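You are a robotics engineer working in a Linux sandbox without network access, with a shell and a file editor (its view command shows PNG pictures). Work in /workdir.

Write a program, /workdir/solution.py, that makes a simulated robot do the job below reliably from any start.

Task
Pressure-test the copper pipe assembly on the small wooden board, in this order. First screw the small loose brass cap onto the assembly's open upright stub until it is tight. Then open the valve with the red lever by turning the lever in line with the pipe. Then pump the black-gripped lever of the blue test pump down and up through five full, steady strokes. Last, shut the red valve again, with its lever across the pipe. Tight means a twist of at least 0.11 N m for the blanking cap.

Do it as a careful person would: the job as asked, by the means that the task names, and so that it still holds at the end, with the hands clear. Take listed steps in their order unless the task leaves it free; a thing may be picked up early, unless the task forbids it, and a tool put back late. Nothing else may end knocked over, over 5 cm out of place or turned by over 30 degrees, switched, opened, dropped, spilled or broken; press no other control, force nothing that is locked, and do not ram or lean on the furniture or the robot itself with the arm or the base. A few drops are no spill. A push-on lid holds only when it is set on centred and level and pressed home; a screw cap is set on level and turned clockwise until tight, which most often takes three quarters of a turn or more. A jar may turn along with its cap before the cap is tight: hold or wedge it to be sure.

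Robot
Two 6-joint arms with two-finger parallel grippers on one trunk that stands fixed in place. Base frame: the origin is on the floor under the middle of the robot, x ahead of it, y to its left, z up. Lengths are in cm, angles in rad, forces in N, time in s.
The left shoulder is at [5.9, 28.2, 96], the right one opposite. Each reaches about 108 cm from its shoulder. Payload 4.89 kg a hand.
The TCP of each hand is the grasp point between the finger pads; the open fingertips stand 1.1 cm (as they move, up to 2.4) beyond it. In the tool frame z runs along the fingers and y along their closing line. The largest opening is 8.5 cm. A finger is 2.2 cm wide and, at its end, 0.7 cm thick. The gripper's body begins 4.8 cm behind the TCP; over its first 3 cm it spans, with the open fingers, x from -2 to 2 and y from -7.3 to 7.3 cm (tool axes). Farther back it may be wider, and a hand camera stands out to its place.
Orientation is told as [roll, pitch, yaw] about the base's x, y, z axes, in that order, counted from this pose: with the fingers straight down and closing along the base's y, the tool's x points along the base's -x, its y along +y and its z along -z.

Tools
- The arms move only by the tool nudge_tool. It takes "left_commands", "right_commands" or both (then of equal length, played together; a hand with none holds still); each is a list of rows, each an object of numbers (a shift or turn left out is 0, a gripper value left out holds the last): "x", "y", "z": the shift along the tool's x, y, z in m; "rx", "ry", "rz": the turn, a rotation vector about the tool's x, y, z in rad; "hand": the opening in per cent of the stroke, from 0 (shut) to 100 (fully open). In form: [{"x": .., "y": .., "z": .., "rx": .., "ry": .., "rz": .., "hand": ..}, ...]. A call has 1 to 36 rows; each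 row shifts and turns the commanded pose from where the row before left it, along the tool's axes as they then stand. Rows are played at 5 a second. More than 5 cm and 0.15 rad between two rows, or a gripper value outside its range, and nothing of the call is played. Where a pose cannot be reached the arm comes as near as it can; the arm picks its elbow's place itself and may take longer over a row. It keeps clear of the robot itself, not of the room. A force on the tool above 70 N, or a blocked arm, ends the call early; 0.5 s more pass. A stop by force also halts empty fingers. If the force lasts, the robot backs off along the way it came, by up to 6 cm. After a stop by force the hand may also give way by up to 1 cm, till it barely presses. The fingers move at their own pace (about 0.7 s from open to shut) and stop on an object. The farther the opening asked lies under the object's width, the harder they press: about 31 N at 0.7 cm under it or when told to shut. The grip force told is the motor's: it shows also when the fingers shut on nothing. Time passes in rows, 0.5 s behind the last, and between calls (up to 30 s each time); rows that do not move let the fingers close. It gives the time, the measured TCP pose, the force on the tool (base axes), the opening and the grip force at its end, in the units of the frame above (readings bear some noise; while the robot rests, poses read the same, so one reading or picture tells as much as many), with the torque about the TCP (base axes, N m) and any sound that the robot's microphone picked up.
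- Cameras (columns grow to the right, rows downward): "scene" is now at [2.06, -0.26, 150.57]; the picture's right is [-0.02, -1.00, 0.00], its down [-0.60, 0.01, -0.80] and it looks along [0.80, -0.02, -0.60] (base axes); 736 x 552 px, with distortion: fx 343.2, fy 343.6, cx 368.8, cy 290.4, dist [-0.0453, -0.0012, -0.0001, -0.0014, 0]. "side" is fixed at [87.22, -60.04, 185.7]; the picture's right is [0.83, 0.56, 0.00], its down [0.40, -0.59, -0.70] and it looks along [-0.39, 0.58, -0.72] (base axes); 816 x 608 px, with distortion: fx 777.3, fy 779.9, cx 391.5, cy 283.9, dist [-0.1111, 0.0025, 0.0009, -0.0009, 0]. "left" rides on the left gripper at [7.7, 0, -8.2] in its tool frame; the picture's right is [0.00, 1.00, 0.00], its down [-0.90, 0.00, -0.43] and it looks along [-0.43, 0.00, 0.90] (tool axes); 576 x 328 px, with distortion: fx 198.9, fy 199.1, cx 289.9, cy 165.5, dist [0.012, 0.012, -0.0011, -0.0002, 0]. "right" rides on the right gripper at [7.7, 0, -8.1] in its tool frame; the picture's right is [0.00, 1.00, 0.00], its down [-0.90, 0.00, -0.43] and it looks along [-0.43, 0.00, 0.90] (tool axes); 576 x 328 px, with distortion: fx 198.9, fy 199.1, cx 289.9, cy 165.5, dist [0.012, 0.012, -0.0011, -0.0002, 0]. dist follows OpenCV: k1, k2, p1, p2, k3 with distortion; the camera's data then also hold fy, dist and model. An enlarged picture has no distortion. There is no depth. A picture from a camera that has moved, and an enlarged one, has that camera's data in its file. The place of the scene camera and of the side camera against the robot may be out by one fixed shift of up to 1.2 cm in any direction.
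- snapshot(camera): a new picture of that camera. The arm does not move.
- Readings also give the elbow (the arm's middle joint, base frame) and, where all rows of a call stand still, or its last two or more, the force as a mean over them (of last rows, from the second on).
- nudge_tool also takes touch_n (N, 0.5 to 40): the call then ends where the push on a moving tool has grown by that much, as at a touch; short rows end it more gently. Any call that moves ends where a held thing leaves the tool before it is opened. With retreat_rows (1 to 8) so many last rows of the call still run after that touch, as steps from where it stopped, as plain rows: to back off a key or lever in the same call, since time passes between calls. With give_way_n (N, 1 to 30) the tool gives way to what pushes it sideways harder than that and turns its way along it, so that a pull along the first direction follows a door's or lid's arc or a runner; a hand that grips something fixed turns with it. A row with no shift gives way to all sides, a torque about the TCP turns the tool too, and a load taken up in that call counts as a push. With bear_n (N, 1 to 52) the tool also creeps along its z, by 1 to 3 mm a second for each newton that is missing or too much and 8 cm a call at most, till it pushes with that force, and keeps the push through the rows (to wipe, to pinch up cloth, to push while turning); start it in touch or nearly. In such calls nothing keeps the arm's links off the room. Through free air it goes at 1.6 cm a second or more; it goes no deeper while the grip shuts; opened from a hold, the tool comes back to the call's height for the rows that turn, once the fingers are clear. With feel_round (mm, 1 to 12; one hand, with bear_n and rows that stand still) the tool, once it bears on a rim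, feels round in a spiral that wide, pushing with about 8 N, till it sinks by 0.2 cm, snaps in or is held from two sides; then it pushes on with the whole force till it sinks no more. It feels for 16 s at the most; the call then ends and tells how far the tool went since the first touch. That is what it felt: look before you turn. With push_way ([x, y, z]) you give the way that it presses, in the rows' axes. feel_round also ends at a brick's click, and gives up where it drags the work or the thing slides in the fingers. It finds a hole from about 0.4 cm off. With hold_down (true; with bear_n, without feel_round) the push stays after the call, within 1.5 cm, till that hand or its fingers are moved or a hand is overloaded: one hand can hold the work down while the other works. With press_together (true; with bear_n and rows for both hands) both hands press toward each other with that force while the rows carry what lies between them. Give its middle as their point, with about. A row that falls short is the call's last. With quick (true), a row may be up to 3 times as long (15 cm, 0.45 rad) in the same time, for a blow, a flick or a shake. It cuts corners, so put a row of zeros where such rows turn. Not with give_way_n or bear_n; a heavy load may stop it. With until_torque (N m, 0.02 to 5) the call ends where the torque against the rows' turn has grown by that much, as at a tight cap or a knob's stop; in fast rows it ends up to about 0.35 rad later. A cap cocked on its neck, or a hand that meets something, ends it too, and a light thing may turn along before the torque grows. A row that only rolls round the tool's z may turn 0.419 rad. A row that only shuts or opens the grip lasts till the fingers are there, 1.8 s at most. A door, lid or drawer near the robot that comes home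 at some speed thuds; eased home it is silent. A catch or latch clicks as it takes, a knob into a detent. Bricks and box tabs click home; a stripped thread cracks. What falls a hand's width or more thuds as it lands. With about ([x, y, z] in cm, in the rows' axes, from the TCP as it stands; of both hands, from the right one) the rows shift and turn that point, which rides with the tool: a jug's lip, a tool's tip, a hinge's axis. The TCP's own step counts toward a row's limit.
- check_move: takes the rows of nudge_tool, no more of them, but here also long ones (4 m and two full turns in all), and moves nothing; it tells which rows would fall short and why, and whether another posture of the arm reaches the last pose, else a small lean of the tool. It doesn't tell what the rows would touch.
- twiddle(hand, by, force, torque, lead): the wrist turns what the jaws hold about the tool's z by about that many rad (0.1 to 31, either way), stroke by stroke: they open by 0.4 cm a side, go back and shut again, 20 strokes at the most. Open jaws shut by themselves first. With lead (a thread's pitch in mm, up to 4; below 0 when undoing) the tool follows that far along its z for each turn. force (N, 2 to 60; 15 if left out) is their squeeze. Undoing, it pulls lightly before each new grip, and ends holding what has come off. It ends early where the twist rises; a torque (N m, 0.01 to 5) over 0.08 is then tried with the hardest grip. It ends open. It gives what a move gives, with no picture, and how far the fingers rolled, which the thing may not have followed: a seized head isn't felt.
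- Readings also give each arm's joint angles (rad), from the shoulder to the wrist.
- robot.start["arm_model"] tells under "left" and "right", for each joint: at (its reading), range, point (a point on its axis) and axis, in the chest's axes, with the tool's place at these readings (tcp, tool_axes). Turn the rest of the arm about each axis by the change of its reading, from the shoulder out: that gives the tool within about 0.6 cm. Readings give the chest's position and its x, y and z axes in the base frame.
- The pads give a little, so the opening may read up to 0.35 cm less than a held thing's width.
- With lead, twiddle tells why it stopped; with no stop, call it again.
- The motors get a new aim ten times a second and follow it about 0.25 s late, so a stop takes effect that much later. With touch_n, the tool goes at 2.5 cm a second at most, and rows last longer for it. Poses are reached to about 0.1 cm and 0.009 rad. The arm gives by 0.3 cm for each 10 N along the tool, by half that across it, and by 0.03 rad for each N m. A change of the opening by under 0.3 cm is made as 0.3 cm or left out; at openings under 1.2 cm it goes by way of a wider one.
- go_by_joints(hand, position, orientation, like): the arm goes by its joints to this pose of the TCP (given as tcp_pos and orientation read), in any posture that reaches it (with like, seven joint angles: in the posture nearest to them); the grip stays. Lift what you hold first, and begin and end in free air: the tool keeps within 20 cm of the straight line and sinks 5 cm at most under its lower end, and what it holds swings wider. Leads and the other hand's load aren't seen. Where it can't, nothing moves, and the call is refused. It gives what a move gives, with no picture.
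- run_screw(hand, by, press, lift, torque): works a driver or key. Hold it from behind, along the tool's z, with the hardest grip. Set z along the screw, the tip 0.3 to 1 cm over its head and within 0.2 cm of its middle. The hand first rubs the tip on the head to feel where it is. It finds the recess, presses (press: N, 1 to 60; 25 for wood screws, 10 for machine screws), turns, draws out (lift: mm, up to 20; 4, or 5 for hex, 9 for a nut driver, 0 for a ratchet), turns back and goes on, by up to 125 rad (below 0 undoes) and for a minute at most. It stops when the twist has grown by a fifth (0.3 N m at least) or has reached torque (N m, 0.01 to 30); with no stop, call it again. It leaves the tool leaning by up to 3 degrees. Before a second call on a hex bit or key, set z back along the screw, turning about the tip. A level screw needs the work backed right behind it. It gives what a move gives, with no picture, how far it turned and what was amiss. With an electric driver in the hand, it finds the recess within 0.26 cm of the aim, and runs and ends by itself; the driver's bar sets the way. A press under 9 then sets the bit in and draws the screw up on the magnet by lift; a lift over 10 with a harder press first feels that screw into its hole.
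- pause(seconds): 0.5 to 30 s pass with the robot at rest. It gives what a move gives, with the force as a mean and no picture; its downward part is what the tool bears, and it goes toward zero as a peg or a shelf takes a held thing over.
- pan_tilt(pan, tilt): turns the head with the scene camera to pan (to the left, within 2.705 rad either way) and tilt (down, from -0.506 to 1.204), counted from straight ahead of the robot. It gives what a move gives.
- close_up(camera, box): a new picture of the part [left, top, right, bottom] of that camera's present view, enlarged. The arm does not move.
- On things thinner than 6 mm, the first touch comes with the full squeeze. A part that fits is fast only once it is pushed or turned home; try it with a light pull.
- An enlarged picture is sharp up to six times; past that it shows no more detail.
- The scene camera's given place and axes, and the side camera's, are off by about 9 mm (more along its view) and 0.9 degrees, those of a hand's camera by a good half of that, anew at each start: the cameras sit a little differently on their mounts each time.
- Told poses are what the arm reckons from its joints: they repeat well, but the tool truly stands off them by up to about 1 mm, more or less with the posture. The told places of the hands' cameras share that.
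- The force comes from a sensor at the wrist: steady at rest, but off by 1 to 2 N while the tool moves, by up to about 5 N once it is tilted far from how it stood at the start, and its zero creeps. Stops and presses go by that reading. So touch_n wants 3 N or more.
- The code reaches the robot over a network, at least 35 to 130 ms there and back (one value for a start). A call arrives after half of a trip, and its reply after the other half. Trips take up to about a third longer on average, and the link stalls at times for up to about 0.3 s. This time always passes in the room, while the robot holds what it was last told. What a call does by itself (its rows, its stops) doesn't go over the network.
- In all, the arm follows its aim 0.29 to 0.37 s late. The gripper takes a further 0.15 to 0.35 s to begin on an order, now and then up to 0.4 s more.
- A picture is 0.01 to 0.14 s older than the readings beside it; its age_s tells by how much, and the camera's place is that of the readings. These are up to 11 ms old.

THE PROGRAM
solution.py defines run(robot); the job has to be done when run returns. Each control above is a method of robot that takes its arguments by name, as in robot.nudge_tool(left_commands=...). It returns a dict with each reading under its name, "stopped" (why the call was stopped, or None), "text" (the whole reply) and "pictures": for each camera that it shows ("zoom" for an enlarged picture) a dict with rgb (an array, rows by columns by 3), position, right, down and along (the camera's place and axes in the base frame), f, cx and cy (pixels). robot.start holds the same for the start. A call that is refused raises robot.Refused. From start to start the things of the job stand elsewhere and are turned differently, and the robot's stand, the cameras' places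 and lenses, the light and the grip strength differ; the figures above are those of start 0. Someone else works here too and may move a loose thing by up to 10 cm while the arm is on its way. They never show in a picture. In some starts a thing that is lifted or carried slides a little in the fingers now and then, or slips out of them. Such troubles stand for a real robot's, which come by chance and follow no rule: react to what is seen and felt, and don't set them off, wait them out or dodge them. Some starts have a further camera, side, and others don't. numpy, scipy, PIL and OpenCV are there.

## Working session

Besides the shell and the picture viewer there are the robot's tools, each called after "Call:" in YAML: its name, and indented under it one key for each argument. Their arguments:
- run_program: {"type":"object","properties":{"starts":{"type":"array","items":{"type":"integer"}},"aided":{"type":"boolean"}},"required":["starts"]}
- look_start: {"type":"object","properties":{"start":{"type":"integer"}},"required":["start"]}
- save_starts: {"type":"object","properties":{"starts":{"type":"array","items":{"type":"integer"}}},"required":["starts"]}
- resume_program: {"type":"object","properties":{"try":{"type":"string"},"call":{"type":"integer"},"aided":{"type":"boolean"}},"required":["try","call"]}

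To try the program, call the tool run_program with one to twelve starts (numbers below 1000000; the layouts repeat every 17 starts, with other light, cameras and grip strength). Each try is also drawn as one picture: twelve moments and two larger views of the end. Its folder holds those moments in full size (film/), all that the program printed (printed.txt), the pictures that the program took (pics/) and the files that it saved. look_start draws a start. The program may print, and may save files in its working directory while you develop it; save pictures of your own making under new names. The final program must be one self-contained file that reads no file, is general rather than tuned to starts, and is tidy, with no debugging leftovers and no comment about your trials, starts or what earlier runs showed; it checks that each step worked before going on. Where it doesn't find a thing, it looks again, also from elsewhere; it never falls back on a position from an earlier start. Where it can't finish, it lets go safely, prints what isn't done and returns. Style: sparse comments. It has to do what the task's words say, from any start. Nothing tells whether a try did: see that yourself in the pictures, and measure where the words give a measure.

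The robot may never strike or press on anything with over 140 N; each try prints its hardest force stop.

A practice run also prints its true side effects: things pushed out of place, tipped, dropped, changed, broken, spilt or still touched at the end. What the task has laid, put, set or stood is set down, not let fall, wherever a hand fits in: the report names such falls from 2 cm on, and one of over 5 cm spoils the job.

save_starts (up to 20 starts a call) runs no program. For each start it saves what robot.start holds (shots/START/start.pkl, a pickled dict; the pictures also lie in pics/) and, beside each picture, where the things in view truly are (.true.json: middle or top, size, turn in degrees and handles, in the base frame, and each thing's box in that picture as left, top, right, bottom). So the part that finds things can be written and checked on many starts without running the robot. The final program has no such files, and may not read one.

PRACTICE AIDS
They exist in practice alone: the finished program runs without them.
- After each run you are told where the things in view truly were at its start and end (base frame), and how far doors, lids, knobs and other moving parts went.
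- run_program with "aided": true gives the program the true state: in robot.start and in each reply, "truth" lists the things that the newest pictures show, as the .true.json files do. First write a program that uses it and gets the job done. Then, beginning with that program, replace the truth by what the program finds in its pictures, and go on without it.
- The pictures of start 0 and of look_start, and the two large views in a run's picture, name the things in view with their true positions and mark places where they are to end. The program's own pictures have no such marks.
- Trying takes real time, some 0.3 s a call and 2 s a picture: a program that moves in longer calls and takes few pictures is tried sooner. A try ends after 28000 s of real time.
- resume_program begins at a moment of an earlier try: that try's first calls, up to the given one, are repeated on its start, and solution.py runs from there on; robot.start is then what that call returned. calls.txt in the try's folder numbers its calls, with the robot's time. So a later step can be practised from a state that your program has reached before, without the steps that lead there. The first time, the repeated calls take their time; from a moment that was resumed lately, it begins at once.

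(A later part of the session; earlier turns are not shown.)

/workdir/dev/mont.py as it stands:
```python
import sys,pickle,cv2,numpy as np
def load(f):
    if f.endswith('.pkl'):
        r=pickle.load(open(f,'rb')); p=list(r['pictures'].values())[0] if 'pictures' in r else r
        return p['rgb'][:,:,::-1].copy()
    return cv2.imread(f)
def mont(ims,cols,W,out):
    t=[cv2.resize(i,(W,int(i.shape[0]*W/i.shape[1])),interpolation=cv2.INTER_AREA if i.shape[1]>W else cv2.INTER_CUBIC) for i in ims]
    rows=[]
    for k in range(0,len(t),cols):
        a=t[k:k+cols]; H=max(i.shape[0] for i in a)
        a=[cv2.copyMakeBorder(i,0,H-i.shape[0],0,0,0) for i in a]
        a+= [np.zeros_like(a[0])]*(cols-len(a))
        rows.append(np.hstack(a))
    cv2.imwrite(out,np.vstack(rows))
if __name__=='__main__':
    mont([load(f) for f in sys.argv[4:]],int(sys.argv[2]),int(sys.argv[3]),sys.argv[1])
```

Call:
run_program:
  starts: [1,4]
  aided: true

```text
start 1: the program ran to its end; ended at 157 s after 89 calls; force stops 0; side effects: none; picture: runs/009_start1/film.png
truly, at the start (base frame, cm): test manifold middle [79.0, 6.5, 95.5], turned -90.0 degrees; test line valve middle [76.7, -2.0, 98.1], turned to 0.0 degrees (shut 0.0, open 90.0); test pump lever middle [76.3, -35.0, 121.9], turned to -0.0 degrees (shut 0.0, open 30.0); pipe bender lever middle [70.6, 38.1, 96.7], turned to 0.0 degrees (shut 0.0, open 130.0); release valve middle [75.0, 5.6, 98.1], turned to 0.0 degrees (shut 0.0, open 90.0); blanking cap middle [66.0, 5.0, 91.2], turned 180.0 degrees
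truly, at the end (base frame, cm): test manifold middle [79.0, 6.5, 95.5], turned -90.0 degrees; test line valve middle [76.7, -2.0, 98.1], turned to -0.0 degrees (shut 0.0, open 90.0); test pump lever middle [76.3, -35.0, 121.9], turned to -0.0 degrees (shut 0.0, open 30.0); pipe bender lever middle [70.6, 38.1, 96.7], turned to 0.0 degrees (shut 0.0, open 130.0); blanking cap middle [80.0, 19.0, 102.2], turned -120.0 degrees; release valve middle [75.0, 5.6, 98.1], turned to 0.0 degrees (shut 0.0, open 90.0)
truly, parts that move: test line valve turns from 0 (shut) to 90 (open) degrees: 0 at the start, 0 to 90 on the way, -0 at the end; test pump lever turns from 0 (shut) to 30 (open) degrees: -0 at the start, -0 to 29.4 on the way, -0 at the end; pipe bender lever turns from 0 (shut) to 130 (open) degrees: 0 at the start, 0 to 0 on the way, 0 at the end; release valve turns from 0 (shut) to 90 (open) degrees: 0 at the start, 0 to 0 on the way, 0 at the end; spanners drawer slides from 0 (shut) to 360 (open) mm: 0 at the start, 0 to 0 on the way, 0 at the end
109.47] [0.002, -0.703, 0.0] F [-0.4, -7.3, 2.7] T [0.33, -0.01, 0.18] w 2.68 38.9 stop  thud
104.3 right None [68.41, -35.08, 125.54] [0.002, -0.166, 0.0] F [-3.0, -3.3, -0.1] T [-0.07, 0.27, -0.06] w 2.68 38.6 stop  
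107.9 right None [66.33, -35.09, 109.45] [0.002, -0.705, -0.002] F [-3.6, -6.6, 3.5] T [-0.04, -0.13, 0.04] w 2.68 38.9 stop  thud
111.5 right None [68.37, -35.09, 125.57] [0.001, -0.166, 0.0] F [-5.3, -3.0, 0.5] T [-0.09, 0.23, -0.14] w 2.68 39.1 stop  
115.1 right None [66.29, -35.08, 109.52] [0.002, -0.703, -0.002] F [-7.9, -7.2, 4.7] T [-0.01, -0.29, -0.01] w 2.68 38.8 stop  thud
118.7 right None [68.32, -35.1, 125.6] [0.002, -0.164, 0.0] F [-10.1, -5.6, 1.3] T [-0.07, 0.22, 0.04] w 2.68 39.2 stop  
122.3 right None [66.24, -35.08, 109.52] [0.002, -0.704, -0.002] F [-10.7, -6.2, 4.8] T [-0.07, -0.23, -0.31] w 2.68 38.4 stop  thud
126.0 right None [68.3, -35.09, 125.6] [0.002, -0.167, 0.0] F [-8.9, -5.6, -0.3] T [-0.16, -0.09, -0.01] w 2.68 39.0 stop  
129.6 right None [66.21, -35.08, 109.51] [0.002, -0.707, -0.002] F [-12.2, -6.1, 5.5] T [-0.16, -0.19, -0.12] w 2.68 38.7 stop  thud
133.2 right None [68.27, -35.08, 125.62] [0.002, -0.164, 0.0] F [-12.4, -5.1, 0.1] T [0.06, 0.22, -0.34] w 2.68 38.8 stop  
137.1 right [ 67.28 -35.   132.39] [67.44, -34.97, 132.42] [0.002, -0.166, 0.0] F [0.2, 0.0, -0.1] T [-0.01, 0.02, -0.02] w 6.84 0.0 stop  
139.4 right [ 45 -28 140] [45.13, -28.11, 140.17] [-0.002, 0.002, 0.002] F [-0.2, 0.0, 0.1] T [0.02, -0.02, -0.01] w 6.84 0.1 stop  
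142.9 left [ 78.88  -6.44 105.77] [78.89, -6.44, 105.74] [-0.19, 0.091, 1.564] F [0.6, 0.5, 0.8] T [-0.05, 0.11, -0.03] w 2.56 0.1 stop  
144.5 left [80.  -7.  99.9] [79.99, -7.03, 99.91] [-0.192, 0.093, 1.562] F [-0.4, -0.1, 0.4] T [0.02, -0.04, -0.01] w 2.56 0.1 stop  
148.4 left None [74.98, -2.43, 100.02] [-0.127, -0.173, 0.148] F [0.3, -4.9, 1.5] T [0.0, 0.07, 0.03] w 2.65 2.9 stop  
151.5 left None [75.09, -1.44, 99.98] [-0.082, -0.199, -0.096] F [0.0, -2.1, 2.1] T [-0.11, 0.01, 0.02] w 2.59 1.2 stop stopped in row 12 (left hand): the force on the tool changed 
152.5 left [75.  -2.  99.9] [74.97, -1.85, 99.83] [-0.089, -0.187, -0.005] F [0.6, 0.0, 0.8] T [0.04, 0.13, -0.02] w 2.56 0.1 stop  
153.7 left [ 73.88  -1.44 105.77] [73.85, -1.35, 105.67] [-0.087, -0.189, -0.003] F [0.4, 0.0, 0.1] T [0.0, 0.06, -0.02] w 2.56 0.1 stop  
valve -0.0
156.7 left [ 55  28 120] [55.3, 28.18, 120.16] [0.007, -0.003, -0.009] F [0.6, 0.4, 0.7] T [-0.04, 0.08, 0.0] w 2.56 0.0 stop

start 4: the program ran to its end; ended at 167 s after 104 calls; force stops 0; side effects: none; picture: runs/009_start4/film.png
truly, at the start (base frame, cm): test manifold middle [79.0, 16.5, 95.5], turned -90.0 degrees; test line valve middle [76.7, 8.0, 98.1], turned to 0.0 degrees (shut 0.0, open 90.0); test pump lever middle [76.3, -25.0, 121.9], turned to -0.0 degrees (shut 0.0, open 30.0)
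truly, at the end (base frame, cm): test manifold middle [79.0, 16.5, 95.5], turned -90.0 degrees; test line valve middle [76.7, 8.0, 98.1], turned to -0.0 degrees (shut 0.0, open 90.0); test pump lever middle [76.3, -25.0, 121.9], turned to -0.0 degrees (shut 0.0, open 30.0); blanking cap middle [80.0, 29.0, 102.3], turned -60.0 degrees; release valve middle [75.0, 15.6, 98.1], turned to 0.0 degrees (shut 0.0, open 90.0); pipe bender lever middle [70.6, 48.1, 96.7], turned to 0.0 degrees (shut 0.0, open 130.0)
truly, parts that move: test line valve turns from 0 (shut) to 90 (open) degrees: 0 at the start, 0 to 90 on the way, -0 at the end; test pump lever turns from 0 (shut) to 30 (open) degrees: -0 at the start, -0 to 29.6 on the way, -0 at the end; release valve turns from 0 (shut) to 90 (open) degrees: 0 at the start, 0 to 0 on the way, 0 at the end; pipe bender lever turns from 0 (shut) to 130 (open) degrees: 0 at the start, 0 to 0 on the way, 0 at the end; spanners drawer slides from 0 (shut) to 360 (open) mm: 0 at the start, 0 to 0 on the way, 0 at the end; last length of the copper pipe turns from 0 (shut) to 45 (open) degrees: -0 at the start, -0 to -0 on the way, -0 at the end; third length of the copper pipe turns from 0 (shut) to 45 (open) degrees: -0 at the start, -0 to -0 on the way, -0 at the end; second length of the copper pipe turns from 0 (shut) to 45 (open) degrees: -0 at the start, -0 to -0 on the way, -0 at the end
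top  
113.3 right None [66.37, -25.03, 109.36] [0.0, -0.703, -0.002] F [-3.7, -2.8, 5.7] T [0.34, -0.12, 0.28] w 2.68 40.9 stop  thud
116.8 right None [68.36, -25.03, 125.46] [-0.002, -0.163, 0.0] F [-3.2, -2.6, 1.0] T [0.3, 0.33, 0.07] w 2.68 41.1 stop  
120.4 right None [66.3, -25.04, 109.37] [0.0, -0.705, 0.0] F [-6.5, -2.2, 6.3] T [-0.04, -0.21, -0.29] w 2.68 40.6 stop  thud
123.9 right None [68.36, -25.03, 125.52] [-0.002, -0.162, 0.0] F [-5.8, -2.2, 2.5] T [-0.02, 0.36, 0.04] w 2.68 40.2 stop  
127.4 right None [66.27, -25.03, 109.39] [0.0, -0.705, 0.0] F [-7.6, -1.8, 6.9] T [-0.1, -0.12, -0.35] w 2.68 40.9 stop  thud
130.9 right None [68.34, -25.04, 125.6] [-0.002, -0.162, 0.0] F [-8.8, -2.8, 3.3] T [0.19, 0.16, -0.05] w 2.68 40.8 stop  
134.4 right None [66.23, -25.04, 109.42] [0.0, -0.703, 0.0] F [-11.2, -2.7, 6.8] T [0.0, -0.26, -0.02] w 2.68 40.9 stop  thud
138.0 right None [68.29, -25.05, 125.58] [-0.002, -0.162, 0.0] F [-9.3, -2.5, 3.7] T [-0.22, 0.25, -0.25] w 2.68 40.8 stop  
141.5 right None [66.2, -25.04, 109.48] [0.0, -0.704, 0.0] F [-15.9, -4.0, 7.5] T [0.18, -0.21, 0.17] w 2.68 41.1 stop  thud
145.0 right None [68.27, -25.05, 125.62] [-0.002, -0.164, 0.0] F [-12.6, -4.0, 1.1] T [0.16, -0.31, 0.0] w 2.68 40.3 stop  
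148.9 right [ 67.28 -25.   132.39] [67.44, -24.99, 132.43] [-0.002, -0.173, 0.0] F [-0.1, -0.7, 0.0] T [0.12, 0.0, 0.0] w 6.8 0.1 stop  
150.9 right [ 45 -28 140] [45.18, -27.96, 140.13] [0.003, 0.002, 0.0] F [0.5, 0.5, -0.3] T [-0.06, 0.07, 0.02] w 6.76 0.0 stop  
154.3 left [ 78.83   3.43 105.77] [78.97, 3.39, 105.79] [-0.197, 0.073, 1.564] F [0.8, -0.8, 0.1] T [0.13, 0.11, 0.01] w 2.56 0.0 stop  
155.7 left [80.   3.  99.9] [79.97, 3.11, 99.87] [-0.197, 0.073, 1.562] F [-0.1, -0.1, 0.2] T [0.04, -0.02, 0.01] w 2.56 0.0 stop  
159.4 left None [74.88, 7.71, 99.97] [-0.103, -0.187, 0.148] F [0.6, -5.0, 2.4] T [0.04, 0.01, 0.03] w 2.6 1.9 stop  
162.2 left None [74.96, 8.52, 99.99] [-0.061, -0.202, -0.072] F [0.6, -4.2, 0.1] T [0.13, -0.06, 0.06] w 2.6 1.6 stop stopped in row 11 (left hand): the force on the tool changed 
163.1 left [75.   8.  99.9] [74.9, 8.08, 99.84] [-0.061, -0.199, -0.011] F [0.0, -0.3, 0.5] T [0.05, -0.01, -0.03] w 2.56 0.0 stop  
164.3 left [ 73.83   8.43 105.77] [73.74, 8.51, 105.68] [-0.061, -0.201, -0.011] F [-0.3, -0.7, 0.1] T [0.1, -0.04, 0.0] w 2.56 0.0 stop  
valve -0.0
166.7 left [ 55  28 120] [55.18, 28.27, 119.97] [0.007, -0.005, -0.018] F [0.4, -0.9, 0.0] T [0.15, 0.06, 0.0] w 2.56 0.1 stop
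```

```bash
cd /workdir; cat runs/009_start1/printed.txt | cut -c1-170; grep -c REACH runs/009_start4/printed.txt
```

```text
      cap 0.0 [66.0, 5.0, 91.2] 180.0 0 rel [-14.74 -23.16  31.79]
2.7 left [ 70.88   9.73 119.92] [70.91, 9.73, 119.94] [-0.058, -0.159, 0.007] F [-0.3, 0.6, 0.1] T [-0.08, -0.03, -0.04] w 8.51 0.1 stop  
4.2 left [ 71.9   10.34 113.41] [71.91, 10.37, 113.45] [-0.203, -0.487, 0.053] F [-0.2, 0.6, 1.1] T [-0.05, 0.03, -0.03] w 8.51 0.0 stop  
7.1 left [ 74.73   8.15 114.76] [74.74, 8.16, 114.76] [0.168, -0.201, -1.068] F [-0.1, 0.3, 0.2] T [-0.05, 0.0, -0.02] w 8.51 0.0 stop  
11.4 left [ 73.87  11.56 113.5 ] [73.91, 11.55, 113.52] [-0.346, -0.059, 1.058] F [0.5, 0.3, 0.4] T [-0.03, 0.07, -0.03] w 8.51 0.0 stop  
13.4 left [ 80.  19. 107.] [79.98, 19.04, 107.0] [0.003, -0.004, 1.571] F [0.3, -0.4, 0.3] T [0.06, 0.04, -0.01] w 8.51 0.0 stop  
OUT OF REACH
16.7 left [ 80.  19. 107.] [80.06, 19.22, 107.03] [0.002, -0.004, 2.937] F [0.1, -0.1, 0.4] T [0.03, 0.0, -0.02] w 8.51 0.0 stop  
22.3 left [ 72.  11. 110.] [71.99, 11.04, 110.07] [-0.002, -0.005, -0.007] F [1.1, 0.3, 0.1] T [-0.03, 0.15, -0.02] w 8.51 0.0 stop  
24.2 left [ 66.    5.  105.2] [66.01, 5.05, 105.23] [0.002, -0.005, 0.522] F [0.3, 0.6, -0.3] T [-0.07, 0.05, 0.0] w 8.51 0.0 stop  
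26.2 left [66.   5.  97.2] [65.99, 5.06, 97.17] [0.002, -0.005, 0.522] F [0.4, 0.6, 0.6] T [-0.09, 0.06, 0.01] w 5.53 0.1 stop  
27.8 left [66.   5.  92.8] [65.99, 5.04, 92.76] [0.002, -0.005, 0.522] F [-0.2, 1.2, -0.3] T [-0.15, -0.03, 0.0] w 5.53 0.1 stop  
29.6 left None [65.99, 5.05, 92.77] [0.0, -0.005, 0.522] F [-0.2, 0.8, -0.1] T [-0.09, -0.02, 0.0] w 2.75 39.1 stop  
31.3 left [ 66.    5.  106.2] [65.99, 5.07, 106.2] [0.002, -0.005, 0.522] F [0.1, 0.5, -0.4] T [-0.07, 0.03, -0.03] w 2.75 38.8 stop  
      cap 31.3 [66.0, 5.0, 104.6] 180.0 0 rel [ 0.03 -0.07  1.6 ]
34.1 left [ 80.  19. 107.] [79.93, 19.05, 107.04] [-0.002, 0.002, 1.567] F [-0.5, 0.3, -0.4] T [-0.03, -0.08, -0.02] w 2.75 38.3 stop  
      cap 34.1 [80.0, 19.0, 105.5] -120.0 0 rel [ 0.05 -0.07  1.54]
35.3 left [ 79.93  19.05 106.  ] [79.93, 19.03, 106.0] [-0.003, 0.002, 1.565] F [0.0, 0.5, 0.7] T [-0.07, 0.01, -0.01] w 2.75 39.1 stop  
37.6 left [ 79.93  19.05 102.  ] [79.99, 19.05, 104.24] [-0.002, 0.0, 1.565] F [0.0, 0.4, 0.9] T [0.0, 0.02, 0.0] w 2.75 39.0 stop stopped in row 8 (left hand): the force
      cap 37.6 [80.0, 19.0, 102.6] -120.0 0 rel [ 0.05 -0.01  1.64]
41.7 left None [79.99, 19.02, 104.04] [0.002, -0.005, -1.565] F [4.3, -0.2, 3.7] T [-0.07, 0.15, 0.02] w 2.75 38.7 stop  
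52.0 left None [80.0, 19.02, 103.62] [0.002, -0.005, -1.564] F [4.8, -2.9, 5.5] T [-0.06, 0.2, 0.19] w 2.75 38.4 stop  
59.0 left None [79.98, 19.04, 103.36] [-0.005, 0.0, 1.539] F [0.1, -0.6, 0.3] T [-0.06, -0.09, 0.09] w 2.81 38.9 stop stopped in row 2 (left hand): the torque grew by the
61.7 left [ 80.  19. 109.] [79.99, 19.05, 108.98] [-0.007, 0.0, 1.539] F [-0.1, 0.6, -0.6] T [-0.09, -0.01, -0.02] w 4.68 0.1 stop  
64.9 left [ 80.  19. 109.] [79.97, 19.03, 109.02] [-0.002, 0.0, 0.001] F [0.4, 0.5, -0.2] T [-0.05, 0.08, -0.01] w 4.68 0.1 stop  
      cap 64.9 [80.0, 19.0, 102.2] -120.0 0 rel [-0.03 -0.02  6.82]
67.1 left [ 73.88  -1.44 105.77] [73.94, -1.41, 105.7] [-0.093, -0.187, 0.016] F [0.4, 0.2, 0.3] T [-0.03, 0.09, -0.02] w 2.56 0.1 stop  
68.6 left [75.  -2.  99.9] [75.03, -2.04, 99.9] [-0.094, -0.189, 0.005] F [-0.1, 0.6, 0.0] T [-0.08, -0.01, -0.01] w 2.56 0.0 stop  
72.4 left None [79.58, -7.08, 99.95] [-0.194, 0.068, 1.421] F [-5.2, 2.7, 0.4] T [-0.02, 0.05, 0.02] w 2.65 3.2 stop  
74.8 left None [80.16, -7.08, 99.89] [-0.176, 0.094, 1.567] F [-2.9, 1.0, 0.2] T [-0.01, -0.04, -0.05] w 2.59 1.1 stop stopped in row 9 (left hand): the force on the tool
75.8 left [80.  -7.  99.9] [80.09, -6.98, 99.9] [-0.187, 0.094, 1.567] F [0.2, 0.7, 0.1] T [-0.09, 0.04, -0.03] w 2.56 0.1 stop  
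77.0 left [ 78.88  -6.44 105.77] [78.93, -6.46, 105.72] [-0.187, 0.094, 1.567] F [0.9, 1.0, -0.2] T [-0.12, 0.11, -0.05] w 2.56 0.1 stop  
valve 90.0
80.5 left [ 55  28 120] [54.94, 28.02, 119.93] [0.0, -0.005, -0.002] F [0.3, 0.5, 0.1] T [-0.07, 0.05, -0.02] w 2.56 0.2 stop  
83.3 right [ 66.7  -34.81 141.86] [66.71, -34.76, 141.81] [0.0, -0.431, 0.005] F [0.5, 0.2, -0.5] T [-0.03, 0.04, -0.04] w 8.51 0.2 stop  
85.8 right [ 67.09 -31.02 137.97] [67.17, -30.99, 137.99] [0.176, -0.587, -0.927] F [0.8, 0.1, 0.3] T [-0.01, 0.11, -0.08] w 8.51 0.1 stop  
89.4 right [ 67.26 -39.5  138.27] [67.28, -39.47, 138.25] [-0.181, -0.592, 0.927] F [0.0, 0.1, -0.6] T [0.0, -0.01, -0.02] w 8.51 0.1 stop  
92.0 right [ 75.27 -35.02 135.01] [75.28, -34.92, 135.01] [0.0, -0.211, -0.003] F [-0.4, 0.4, 0.1] T [-0.05, -0.05, -0.01] w 8.51 0.0 stop  
93.6 right [ 67.28 -35.   132.39] [67.33, -34.96, 132.34] [-0.004, -0.177, -0.003] F [0.3, 0.0, 0.0] T [0.0, 0.06, -0.01] w 6.84 0.0 stop  
95.2 right [ 68.5 -35.  125.5] [68.45, -34.96, 125.51] [0.003, -0.171, 0.004] F [-0.4, 0.3, 0.5] T [-0.04, -0.03, -0.01] w 6.84 0.1 stop  
97.1 right None [68.45, -35.09, 125.54] [0.002, -0.171, 0.002] F [-0.1, -2.3, 0.9] T [-0.09, 0.09, 0.08] w 2.68 38.8 stop  
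100.7 right None [66.38, -35.08, 109.47] [0.002, -0.703, 0.0] F [-0.4, -7.3, 2.7] T [0.33, -0.01, 0.18] w 2.68 38.9 stop  thud
104.3 right None [68.41, -35.08, 125.54] [0.002, -0.166, 0.0] F [-3.0, -3.3, -0.1] T [-0.07, 0.27, -0.06] w 2.68 38.6 stop  
107.9 right None [66.33, -35.09, 109.45] [0.002, -0.705, -0.002] F [-3.6, -6.6, 3.5] T [-0.04, -0.13, 0.04] w 2.68 38.9 stop  thud
111.5 right None [68.37, -35.09, 125.57] [0.001, -0.166, 0.0] F [-5.3, -3.0, 0.5] T [-0.09, 0.23, -0.14] w 2.68 39.1 stop  
115.1 right None [66.29, -35.08, 109.52] [0.002, -0.703, -0.002] F [-7.9, -7.2, 4.7] T [-0.01, -0.29, -0.01] w 2.68 38.8 stop  thud
118.7 right None [68.32, -35.1, 125.6] [0.002, -0.164, 0.0] F [-10.1, -5.6, 1.3] T [-0.07, 0.22, 0.04] w 2.68 39.2 stop  
122.3 right None [66.24, -35.08, 109.52] [0.002, -0.704, -0.002] F [-10.7, -6.2, 4.8] T [-0.07, -0.23, -0.31] w 2.68 38.4 stop  thud
126.0 right None [68.3, -35.09, 125.6] [0.002, -0.167, 0.0] F [-8.9, -5.6, -0.3] T [-0.16, -0.09, -0.01] w 2.68 39.0 stop  
129.6 right None [66.21, -35.08, 109.51] [0.002, -0.707, -0.002] F [-12.2, -6.1, 5.5] T [-0.16, -0.19, -0.12] w 2.68 38.7 stop  thud
133.2 right None [68.27, -35.08, 125.62] [0.002, -0.164, 0.0] F [-12.4, -5.1, 0.1] T [0.06, 0.22, -0.34] w 2.68 38.8 stop  
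137.1 right [ 67.28 -35.   132.39] [67.44, -34.97, 132.42] [0.002, -0.166, 0.0] F [0.2, 0.0, -0.1] T [-0.01, 0.02, -0.02] w 6.84 0.0 stop  
139.4 right [ 45 -28 140] [45.13, -28.11, 140.17] [-0.002, 0.002, 0.002] F [-0.2, 0.0, 0.1] T [0.02, -0.02, -0.01] w 6.84 0.1 stop  
142.9 left [ 78.88  -6.44 105.77] [78.89, -6.44, 105.74] [-0.19, 0.091, 1.564] F [0.6, 0.5, 0.8] T [-0.05, 0.11, -0.03] w 2.56 0.1 stop  
144.5 left [80.  -7.  99.9] [79.99, -7.03, 99.91] [-0.192, 0.093, 1.562] F [-0.4, -0.1, 0.4] T [0.02, -0.04, -0.01] w 2.56 0.1 stop  
148.4 left None [74.98, -2.43, 100.02] [-0.127, -0.173, 0.148] F [0.3, -4.9, 1.5] T [0.0, 0.07, 0.03] w 2.65 2.9 stop  
151.5 left None [75.09, -1.44, 99.98] [-0.082, -0.199, -0.096] F [0.0, -2.1, 2.1] T [-0.11, 0.01, 0.02] w 2.59 1.2 stop stopped in row 12 (left hand): the force on the to
152.5 left [75.  -2.  99.9] [74.97, -1.85, 99.83] [-0.089, -0.187, -0.005] F [0.6, 0.0, 0.8] T [0.04, 0.13, -0.02] w 2.56 0.1 stop  
153.7 left [ 73.88  -1.44 105.77] [73.85, -1.35, 105.67] [-0.087, -0.189, -0.003] F [0.4, 0.0, 0.1] T [0.0, 0.06, -0.02] w 2.56 0.1 stop  
valve -0.0
156.7 left [ 55  28 120] [55.3, 28.18, 120.16] [0.007, -0.003, -0.009] F [0.6, 0.4, 0.7] T [-0.04, 0.08, 0.0] w 2.56 0.0 stop  
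1
```

```bash
cd /workdir; sed -n 6,48p runs/009_start4/printed.txt | cut -c1-170; cd runs/009_start4;  python3 ../../dev/mont.py /workdir/pics/a.png 4 480 s1.pkl s2.pkl m0.pkl m1.pkl m2.pkl m3.pkl t0.pkl t1.pkl c0.pkl c1.pkl c2.pkl c3.pkl h0.pkl h2.pkl h3.pkl h4.pkl v0a.pkl v0b.pkl p0.pkl p1.pkl p2.pkl p3.pkl p4.pkl p5.pkl
```

```text
13.4 left [ 80.  29. 107.] [80.0, 29.14, 107.0] [-0.005, -0.002, 1.573] F [0.3, -1.3, -0.1] T [0.19, 0.05, 0.0] w 8.52 0.1 stop  
OUT OF REACH
16.8 left [ 80.  29. 107.] [80.0, 29.18, 106.99] [-0.002, 0.002, 3.072] F [0.0, -0.6, -0.3] T [0.09, -0.02, -0.02] w 8.52 0.0 stop  
22.4 left [ 72.  21. 110.] [71.95, 21.06, 110.09] [-0.005, 0.0, 0.0] F [0.5, -0.7, -0.6] T [0.1, 0.1, -0.02] w 8.52 0.0 stop  
24.1 left [ 66.   15.  105.2] [65.99, 15.07, 105.35] [-0.002, 0.0, 0.525] F [0.4, -0.6, 0.7] T [0.09, 0.09, 0.01] w 8.52 0.2 stop  
26.0 left [66.  15.  97.2] [65.96, 15.05, 97.35] [-0.002, 0.0, 0.524] F [0.2, 0.0, 0.4] T [0.0, 0.05, 0.01] w 5.52 0.0 stop  
27.4 left [66.  15.  92.8] [65.95, 15.05, 92.99] [-0.002, 0.0, 0.524] F [-0.1, -0.8, 0.3] T [0.1, 0.01, 0.01] w 5.52 0.1 stop  
29.2 left None [65.95, 15.05, 93.02] [-0.002, 0.0, 0.524] F [-0.2, -0.9, 0.6] T [0.12, 0.01, 0.0] w 2.76 40.7 stop  
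30.8 left [ 66.   15.  106.2] [65.99, 15.04, 106.36] [-0.002, 0.002, 0.524] F [0.6, -0.8, -0.7] T [0.12, 0.09, -0.01] w 2.76 40.3 stop  
      cap 30.8 [66.0, 15.0, 104.5] 180.0 0 rel [ 0.01 -0.04  1.86]
32.6 left [ 80.  29. 107.] [75.29, 24.42, 106.85] [0.002, 0.007, 1.224] F [0.1, -1.2, -0.3] T [0.16, 0.03, -0.01] w 0.0 30.4 stop stopped in row 7 (left hand): the held t
      cap 32.6 [66.1, 53.6, 91.2] -167.0 0 rel [-24.43  18.53  15.52]
37.3 left [ 72.  21. 110.] [72.06, 21.06, 109.98] [-0.001, 0.002, 0.002] F [0.3, -0.7, 0.1] T [0.1, 0.08, 0.0] w 8.48 0.0 stop  
40.0 left [ 66.1  53.6 105.2] [66.08, 53.63, 105.17] [0.0, 0.0, -0.297] F [0.0, -0.9, 0.2] T [0.11, 0.01, -0.01] w 8.48 0.1 stop  
41.9 left [66.1 53.6 97.2] [66.12, 53.58, 97.12] [-0.002, -0.002, -0.297] F [0.5, -0.9, 0.1] T [0.11, 0.09, 0.01] w 5.6 0.0 stop  
43.2 left [66.1 53.6 92.8] [66.14, 53.58, 92.71] [-0.002, -0.002, -0.297] F [0.5, -0.5, 0.4] T [0.07, 0.09, 0.0] w 5.6 0.0 stop  
44.8 left None [66.14, 53.58, 92.72] [-0.002, -0.002, -0.297] F [0.6, -0.5, 0.4] T [0.09, 0.1, 0.0] w 2.76 41.3 stop  
      cap 44.8 [66.1, 53.6, 91.2] -167.0 1 rel [0.05 0.01 1.52]
46.4 left [ 66.1  53.6 106.2] [66.07, 53.55, 106.13] [-0.002, -0.002, -0.297] F [0.3, -1.0, -0.4] T [0.14, 0.03, -0.03] w 2.76 41.1 stop  
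      cap 46.4 [66.0, 53.6, 104.6] -167.0 1 rel [0.08 0.03 1.53]
50.2 left [ 80.  29. 107.] [79.97, 28.99, 106.9] [0.002, 0.003, 1.566] F [0.2, -0.8, -0.6] T [0.09, 0.05, -0.03] w 2.76 40.4 stop  
      cap 50.2 [80.0, 28.9, 105.4] -60.0 1 rel [ 0.09 -0.03  1.5 ]
51.2 left [ 79.97  29.09 106.  ] [79.94, 29.1, 105.92] [0.002, 0.003, 1.566] F [0.4, -0.6, -0.3] T [0.1, 0.05, 0.01] w 2.76 41.1 stop  
53.4 left [ 79.97  29.09 102.  ] [80.0, 29.08, 104.18] [0.002, 0.002, 1.566] F [0.3, -0.4, 0.3] T [0.1, 0.08, 0.0] w 2.76 41.0 stop stopped in row 8 (left hand): the forc
      cap 53.4 [80.0, 29.0, 102.6] -60.0 0 rel [ 0.08 -0.    1.58]
57.4 left None [79.99, 28.86, 103.97] [0.0, -0.002, -1.574] F [0.8, -4.8, 4.3] T [0.02, 0.12, 0.0] w 2.76 40.8 stop  
67.3 left None [80.0, 28.85, 103.56] [-0.001, -0.005, -1.562] F [1.2, -5.3, 6.2] T [0.06, 0.18, 0.21] w 2.76 40.7 stop  
73.8 left None [79.99, 29.12, 103.28] [0.0, 0.0, 1.555] F [0.4, -1.5, 0.0] T [0.05, 0.05, -0.19] w 2.8 41.1 stop stopped in row 2 (left hand): the torque grew by the amou
76.2 left [ 80.  29. 109.] [80.02, 29.01, 109.01] [0.0, 0.0, 1.554] F [-0.1, -0.5, -0.7] T [0.07, 0.01, -0.02] w 4.64 0.1 stop  
79.4 left [ 80.  29. 109.] [80.02, 29.02, 109.03] [-0.003, 0.002, 0.0] F [0.1, -0.9, -0.1] T [0.13, 0.03, -0.03] w 4.64 0.0 stop  
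      cap 79.4 [80.0, 29.0, 102.3] -60.0 0 rel [0.01 0.   6.73]
81.3 left [ 73.83   8.43 105.77] [73.86, 8.38, 105.8] [-0.075, -0.195, 0.011] F [-0.5, -0.3, 0.1] T [0.06, -0.08, -0.04] w 2.56 0.0 stop  
82.9 left [75.   8.  99.9] [74.98, 8.05, 99.92] [-0.068, -0.197, 0.0] F [0.0, -0.9, 0.2] T [0.15, 0.01, 0.01] w 2.56 0.0 stop  
86.7 left None [79.53, 3.0, 99.87] [-0.197, 0.042, 1.424] F [-5.8, 1.2, 0.1] T [0.14, 0.04, 0.04] w 2.64 2.1 stop  
89.0 left None [80.09, 2.91, 99.78] [-0.189, 0.071, 1.569] F [-2.8, -0.4, 0.2] T [0.15, -0.05, -0.03] w 2.6 1.2 stop stopped in row 9 (left hand): the force on the tool c
89.9 left [80.   3.  99.9] [80.07, 3.03, 99.91] [-0.198, 0.071, 1.559] F [-1.1, -1.5, -0.2] T [0.17, -0.01, 0.0] w 2.56 0.7 stop  
91.0 left [ 78.83   3.43 105.77] [78.88, 3.48, 105.75] [-0.198, 0.071, 1.559] F [-0.3, -0.4, -0.6] T [0.06, -0.08, -0.05] w 2.56 0.0 stop  
valve 90.0
94.4 left [ 55  28 120] [55.12, 28.14, 120.01] [-0.002, -0.004, -0.001] F [0.0, -1.1, 0.1] T [0.16, 0.02, 0.01] w 2.56 0.1 stop  
97.0 right [ 66.46 -26.72 142.11] [66.46, -26.79, 142.13] [0.065, -0.428, -0.01] F [-0.2, -0.2, 1.0] T [0.02, 0.0, -0.01] w 8.52 0.0 stop  
99.1 right [ 66.82 -21.42 138.05] [66.83, -21.41, 137.99] [0.269, -0.553, -0.953] F [-0.2, -0.6, 2.1] T [0.16, 0.13, 0.0] w 8.52 0.1 stop  
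102.5 right [ 68.52 -29.97 138.19] [68.45, -29.98, 138.22] [-0.085, -0.607, 0.899] F [-0.6, -0.2, 0.0] T [0.05, -0.09, 0.0] w 8.52 0.1 stop  
105.1 right [ 75.19 -25.56 134.76] [75.28, -25.55, 134.69] [0.026, -0.208, -0.003] F [-0.3, -0.4, 0.5] T [0.05, -0.04, 0.02] w 8.52 0.0 stop  
```

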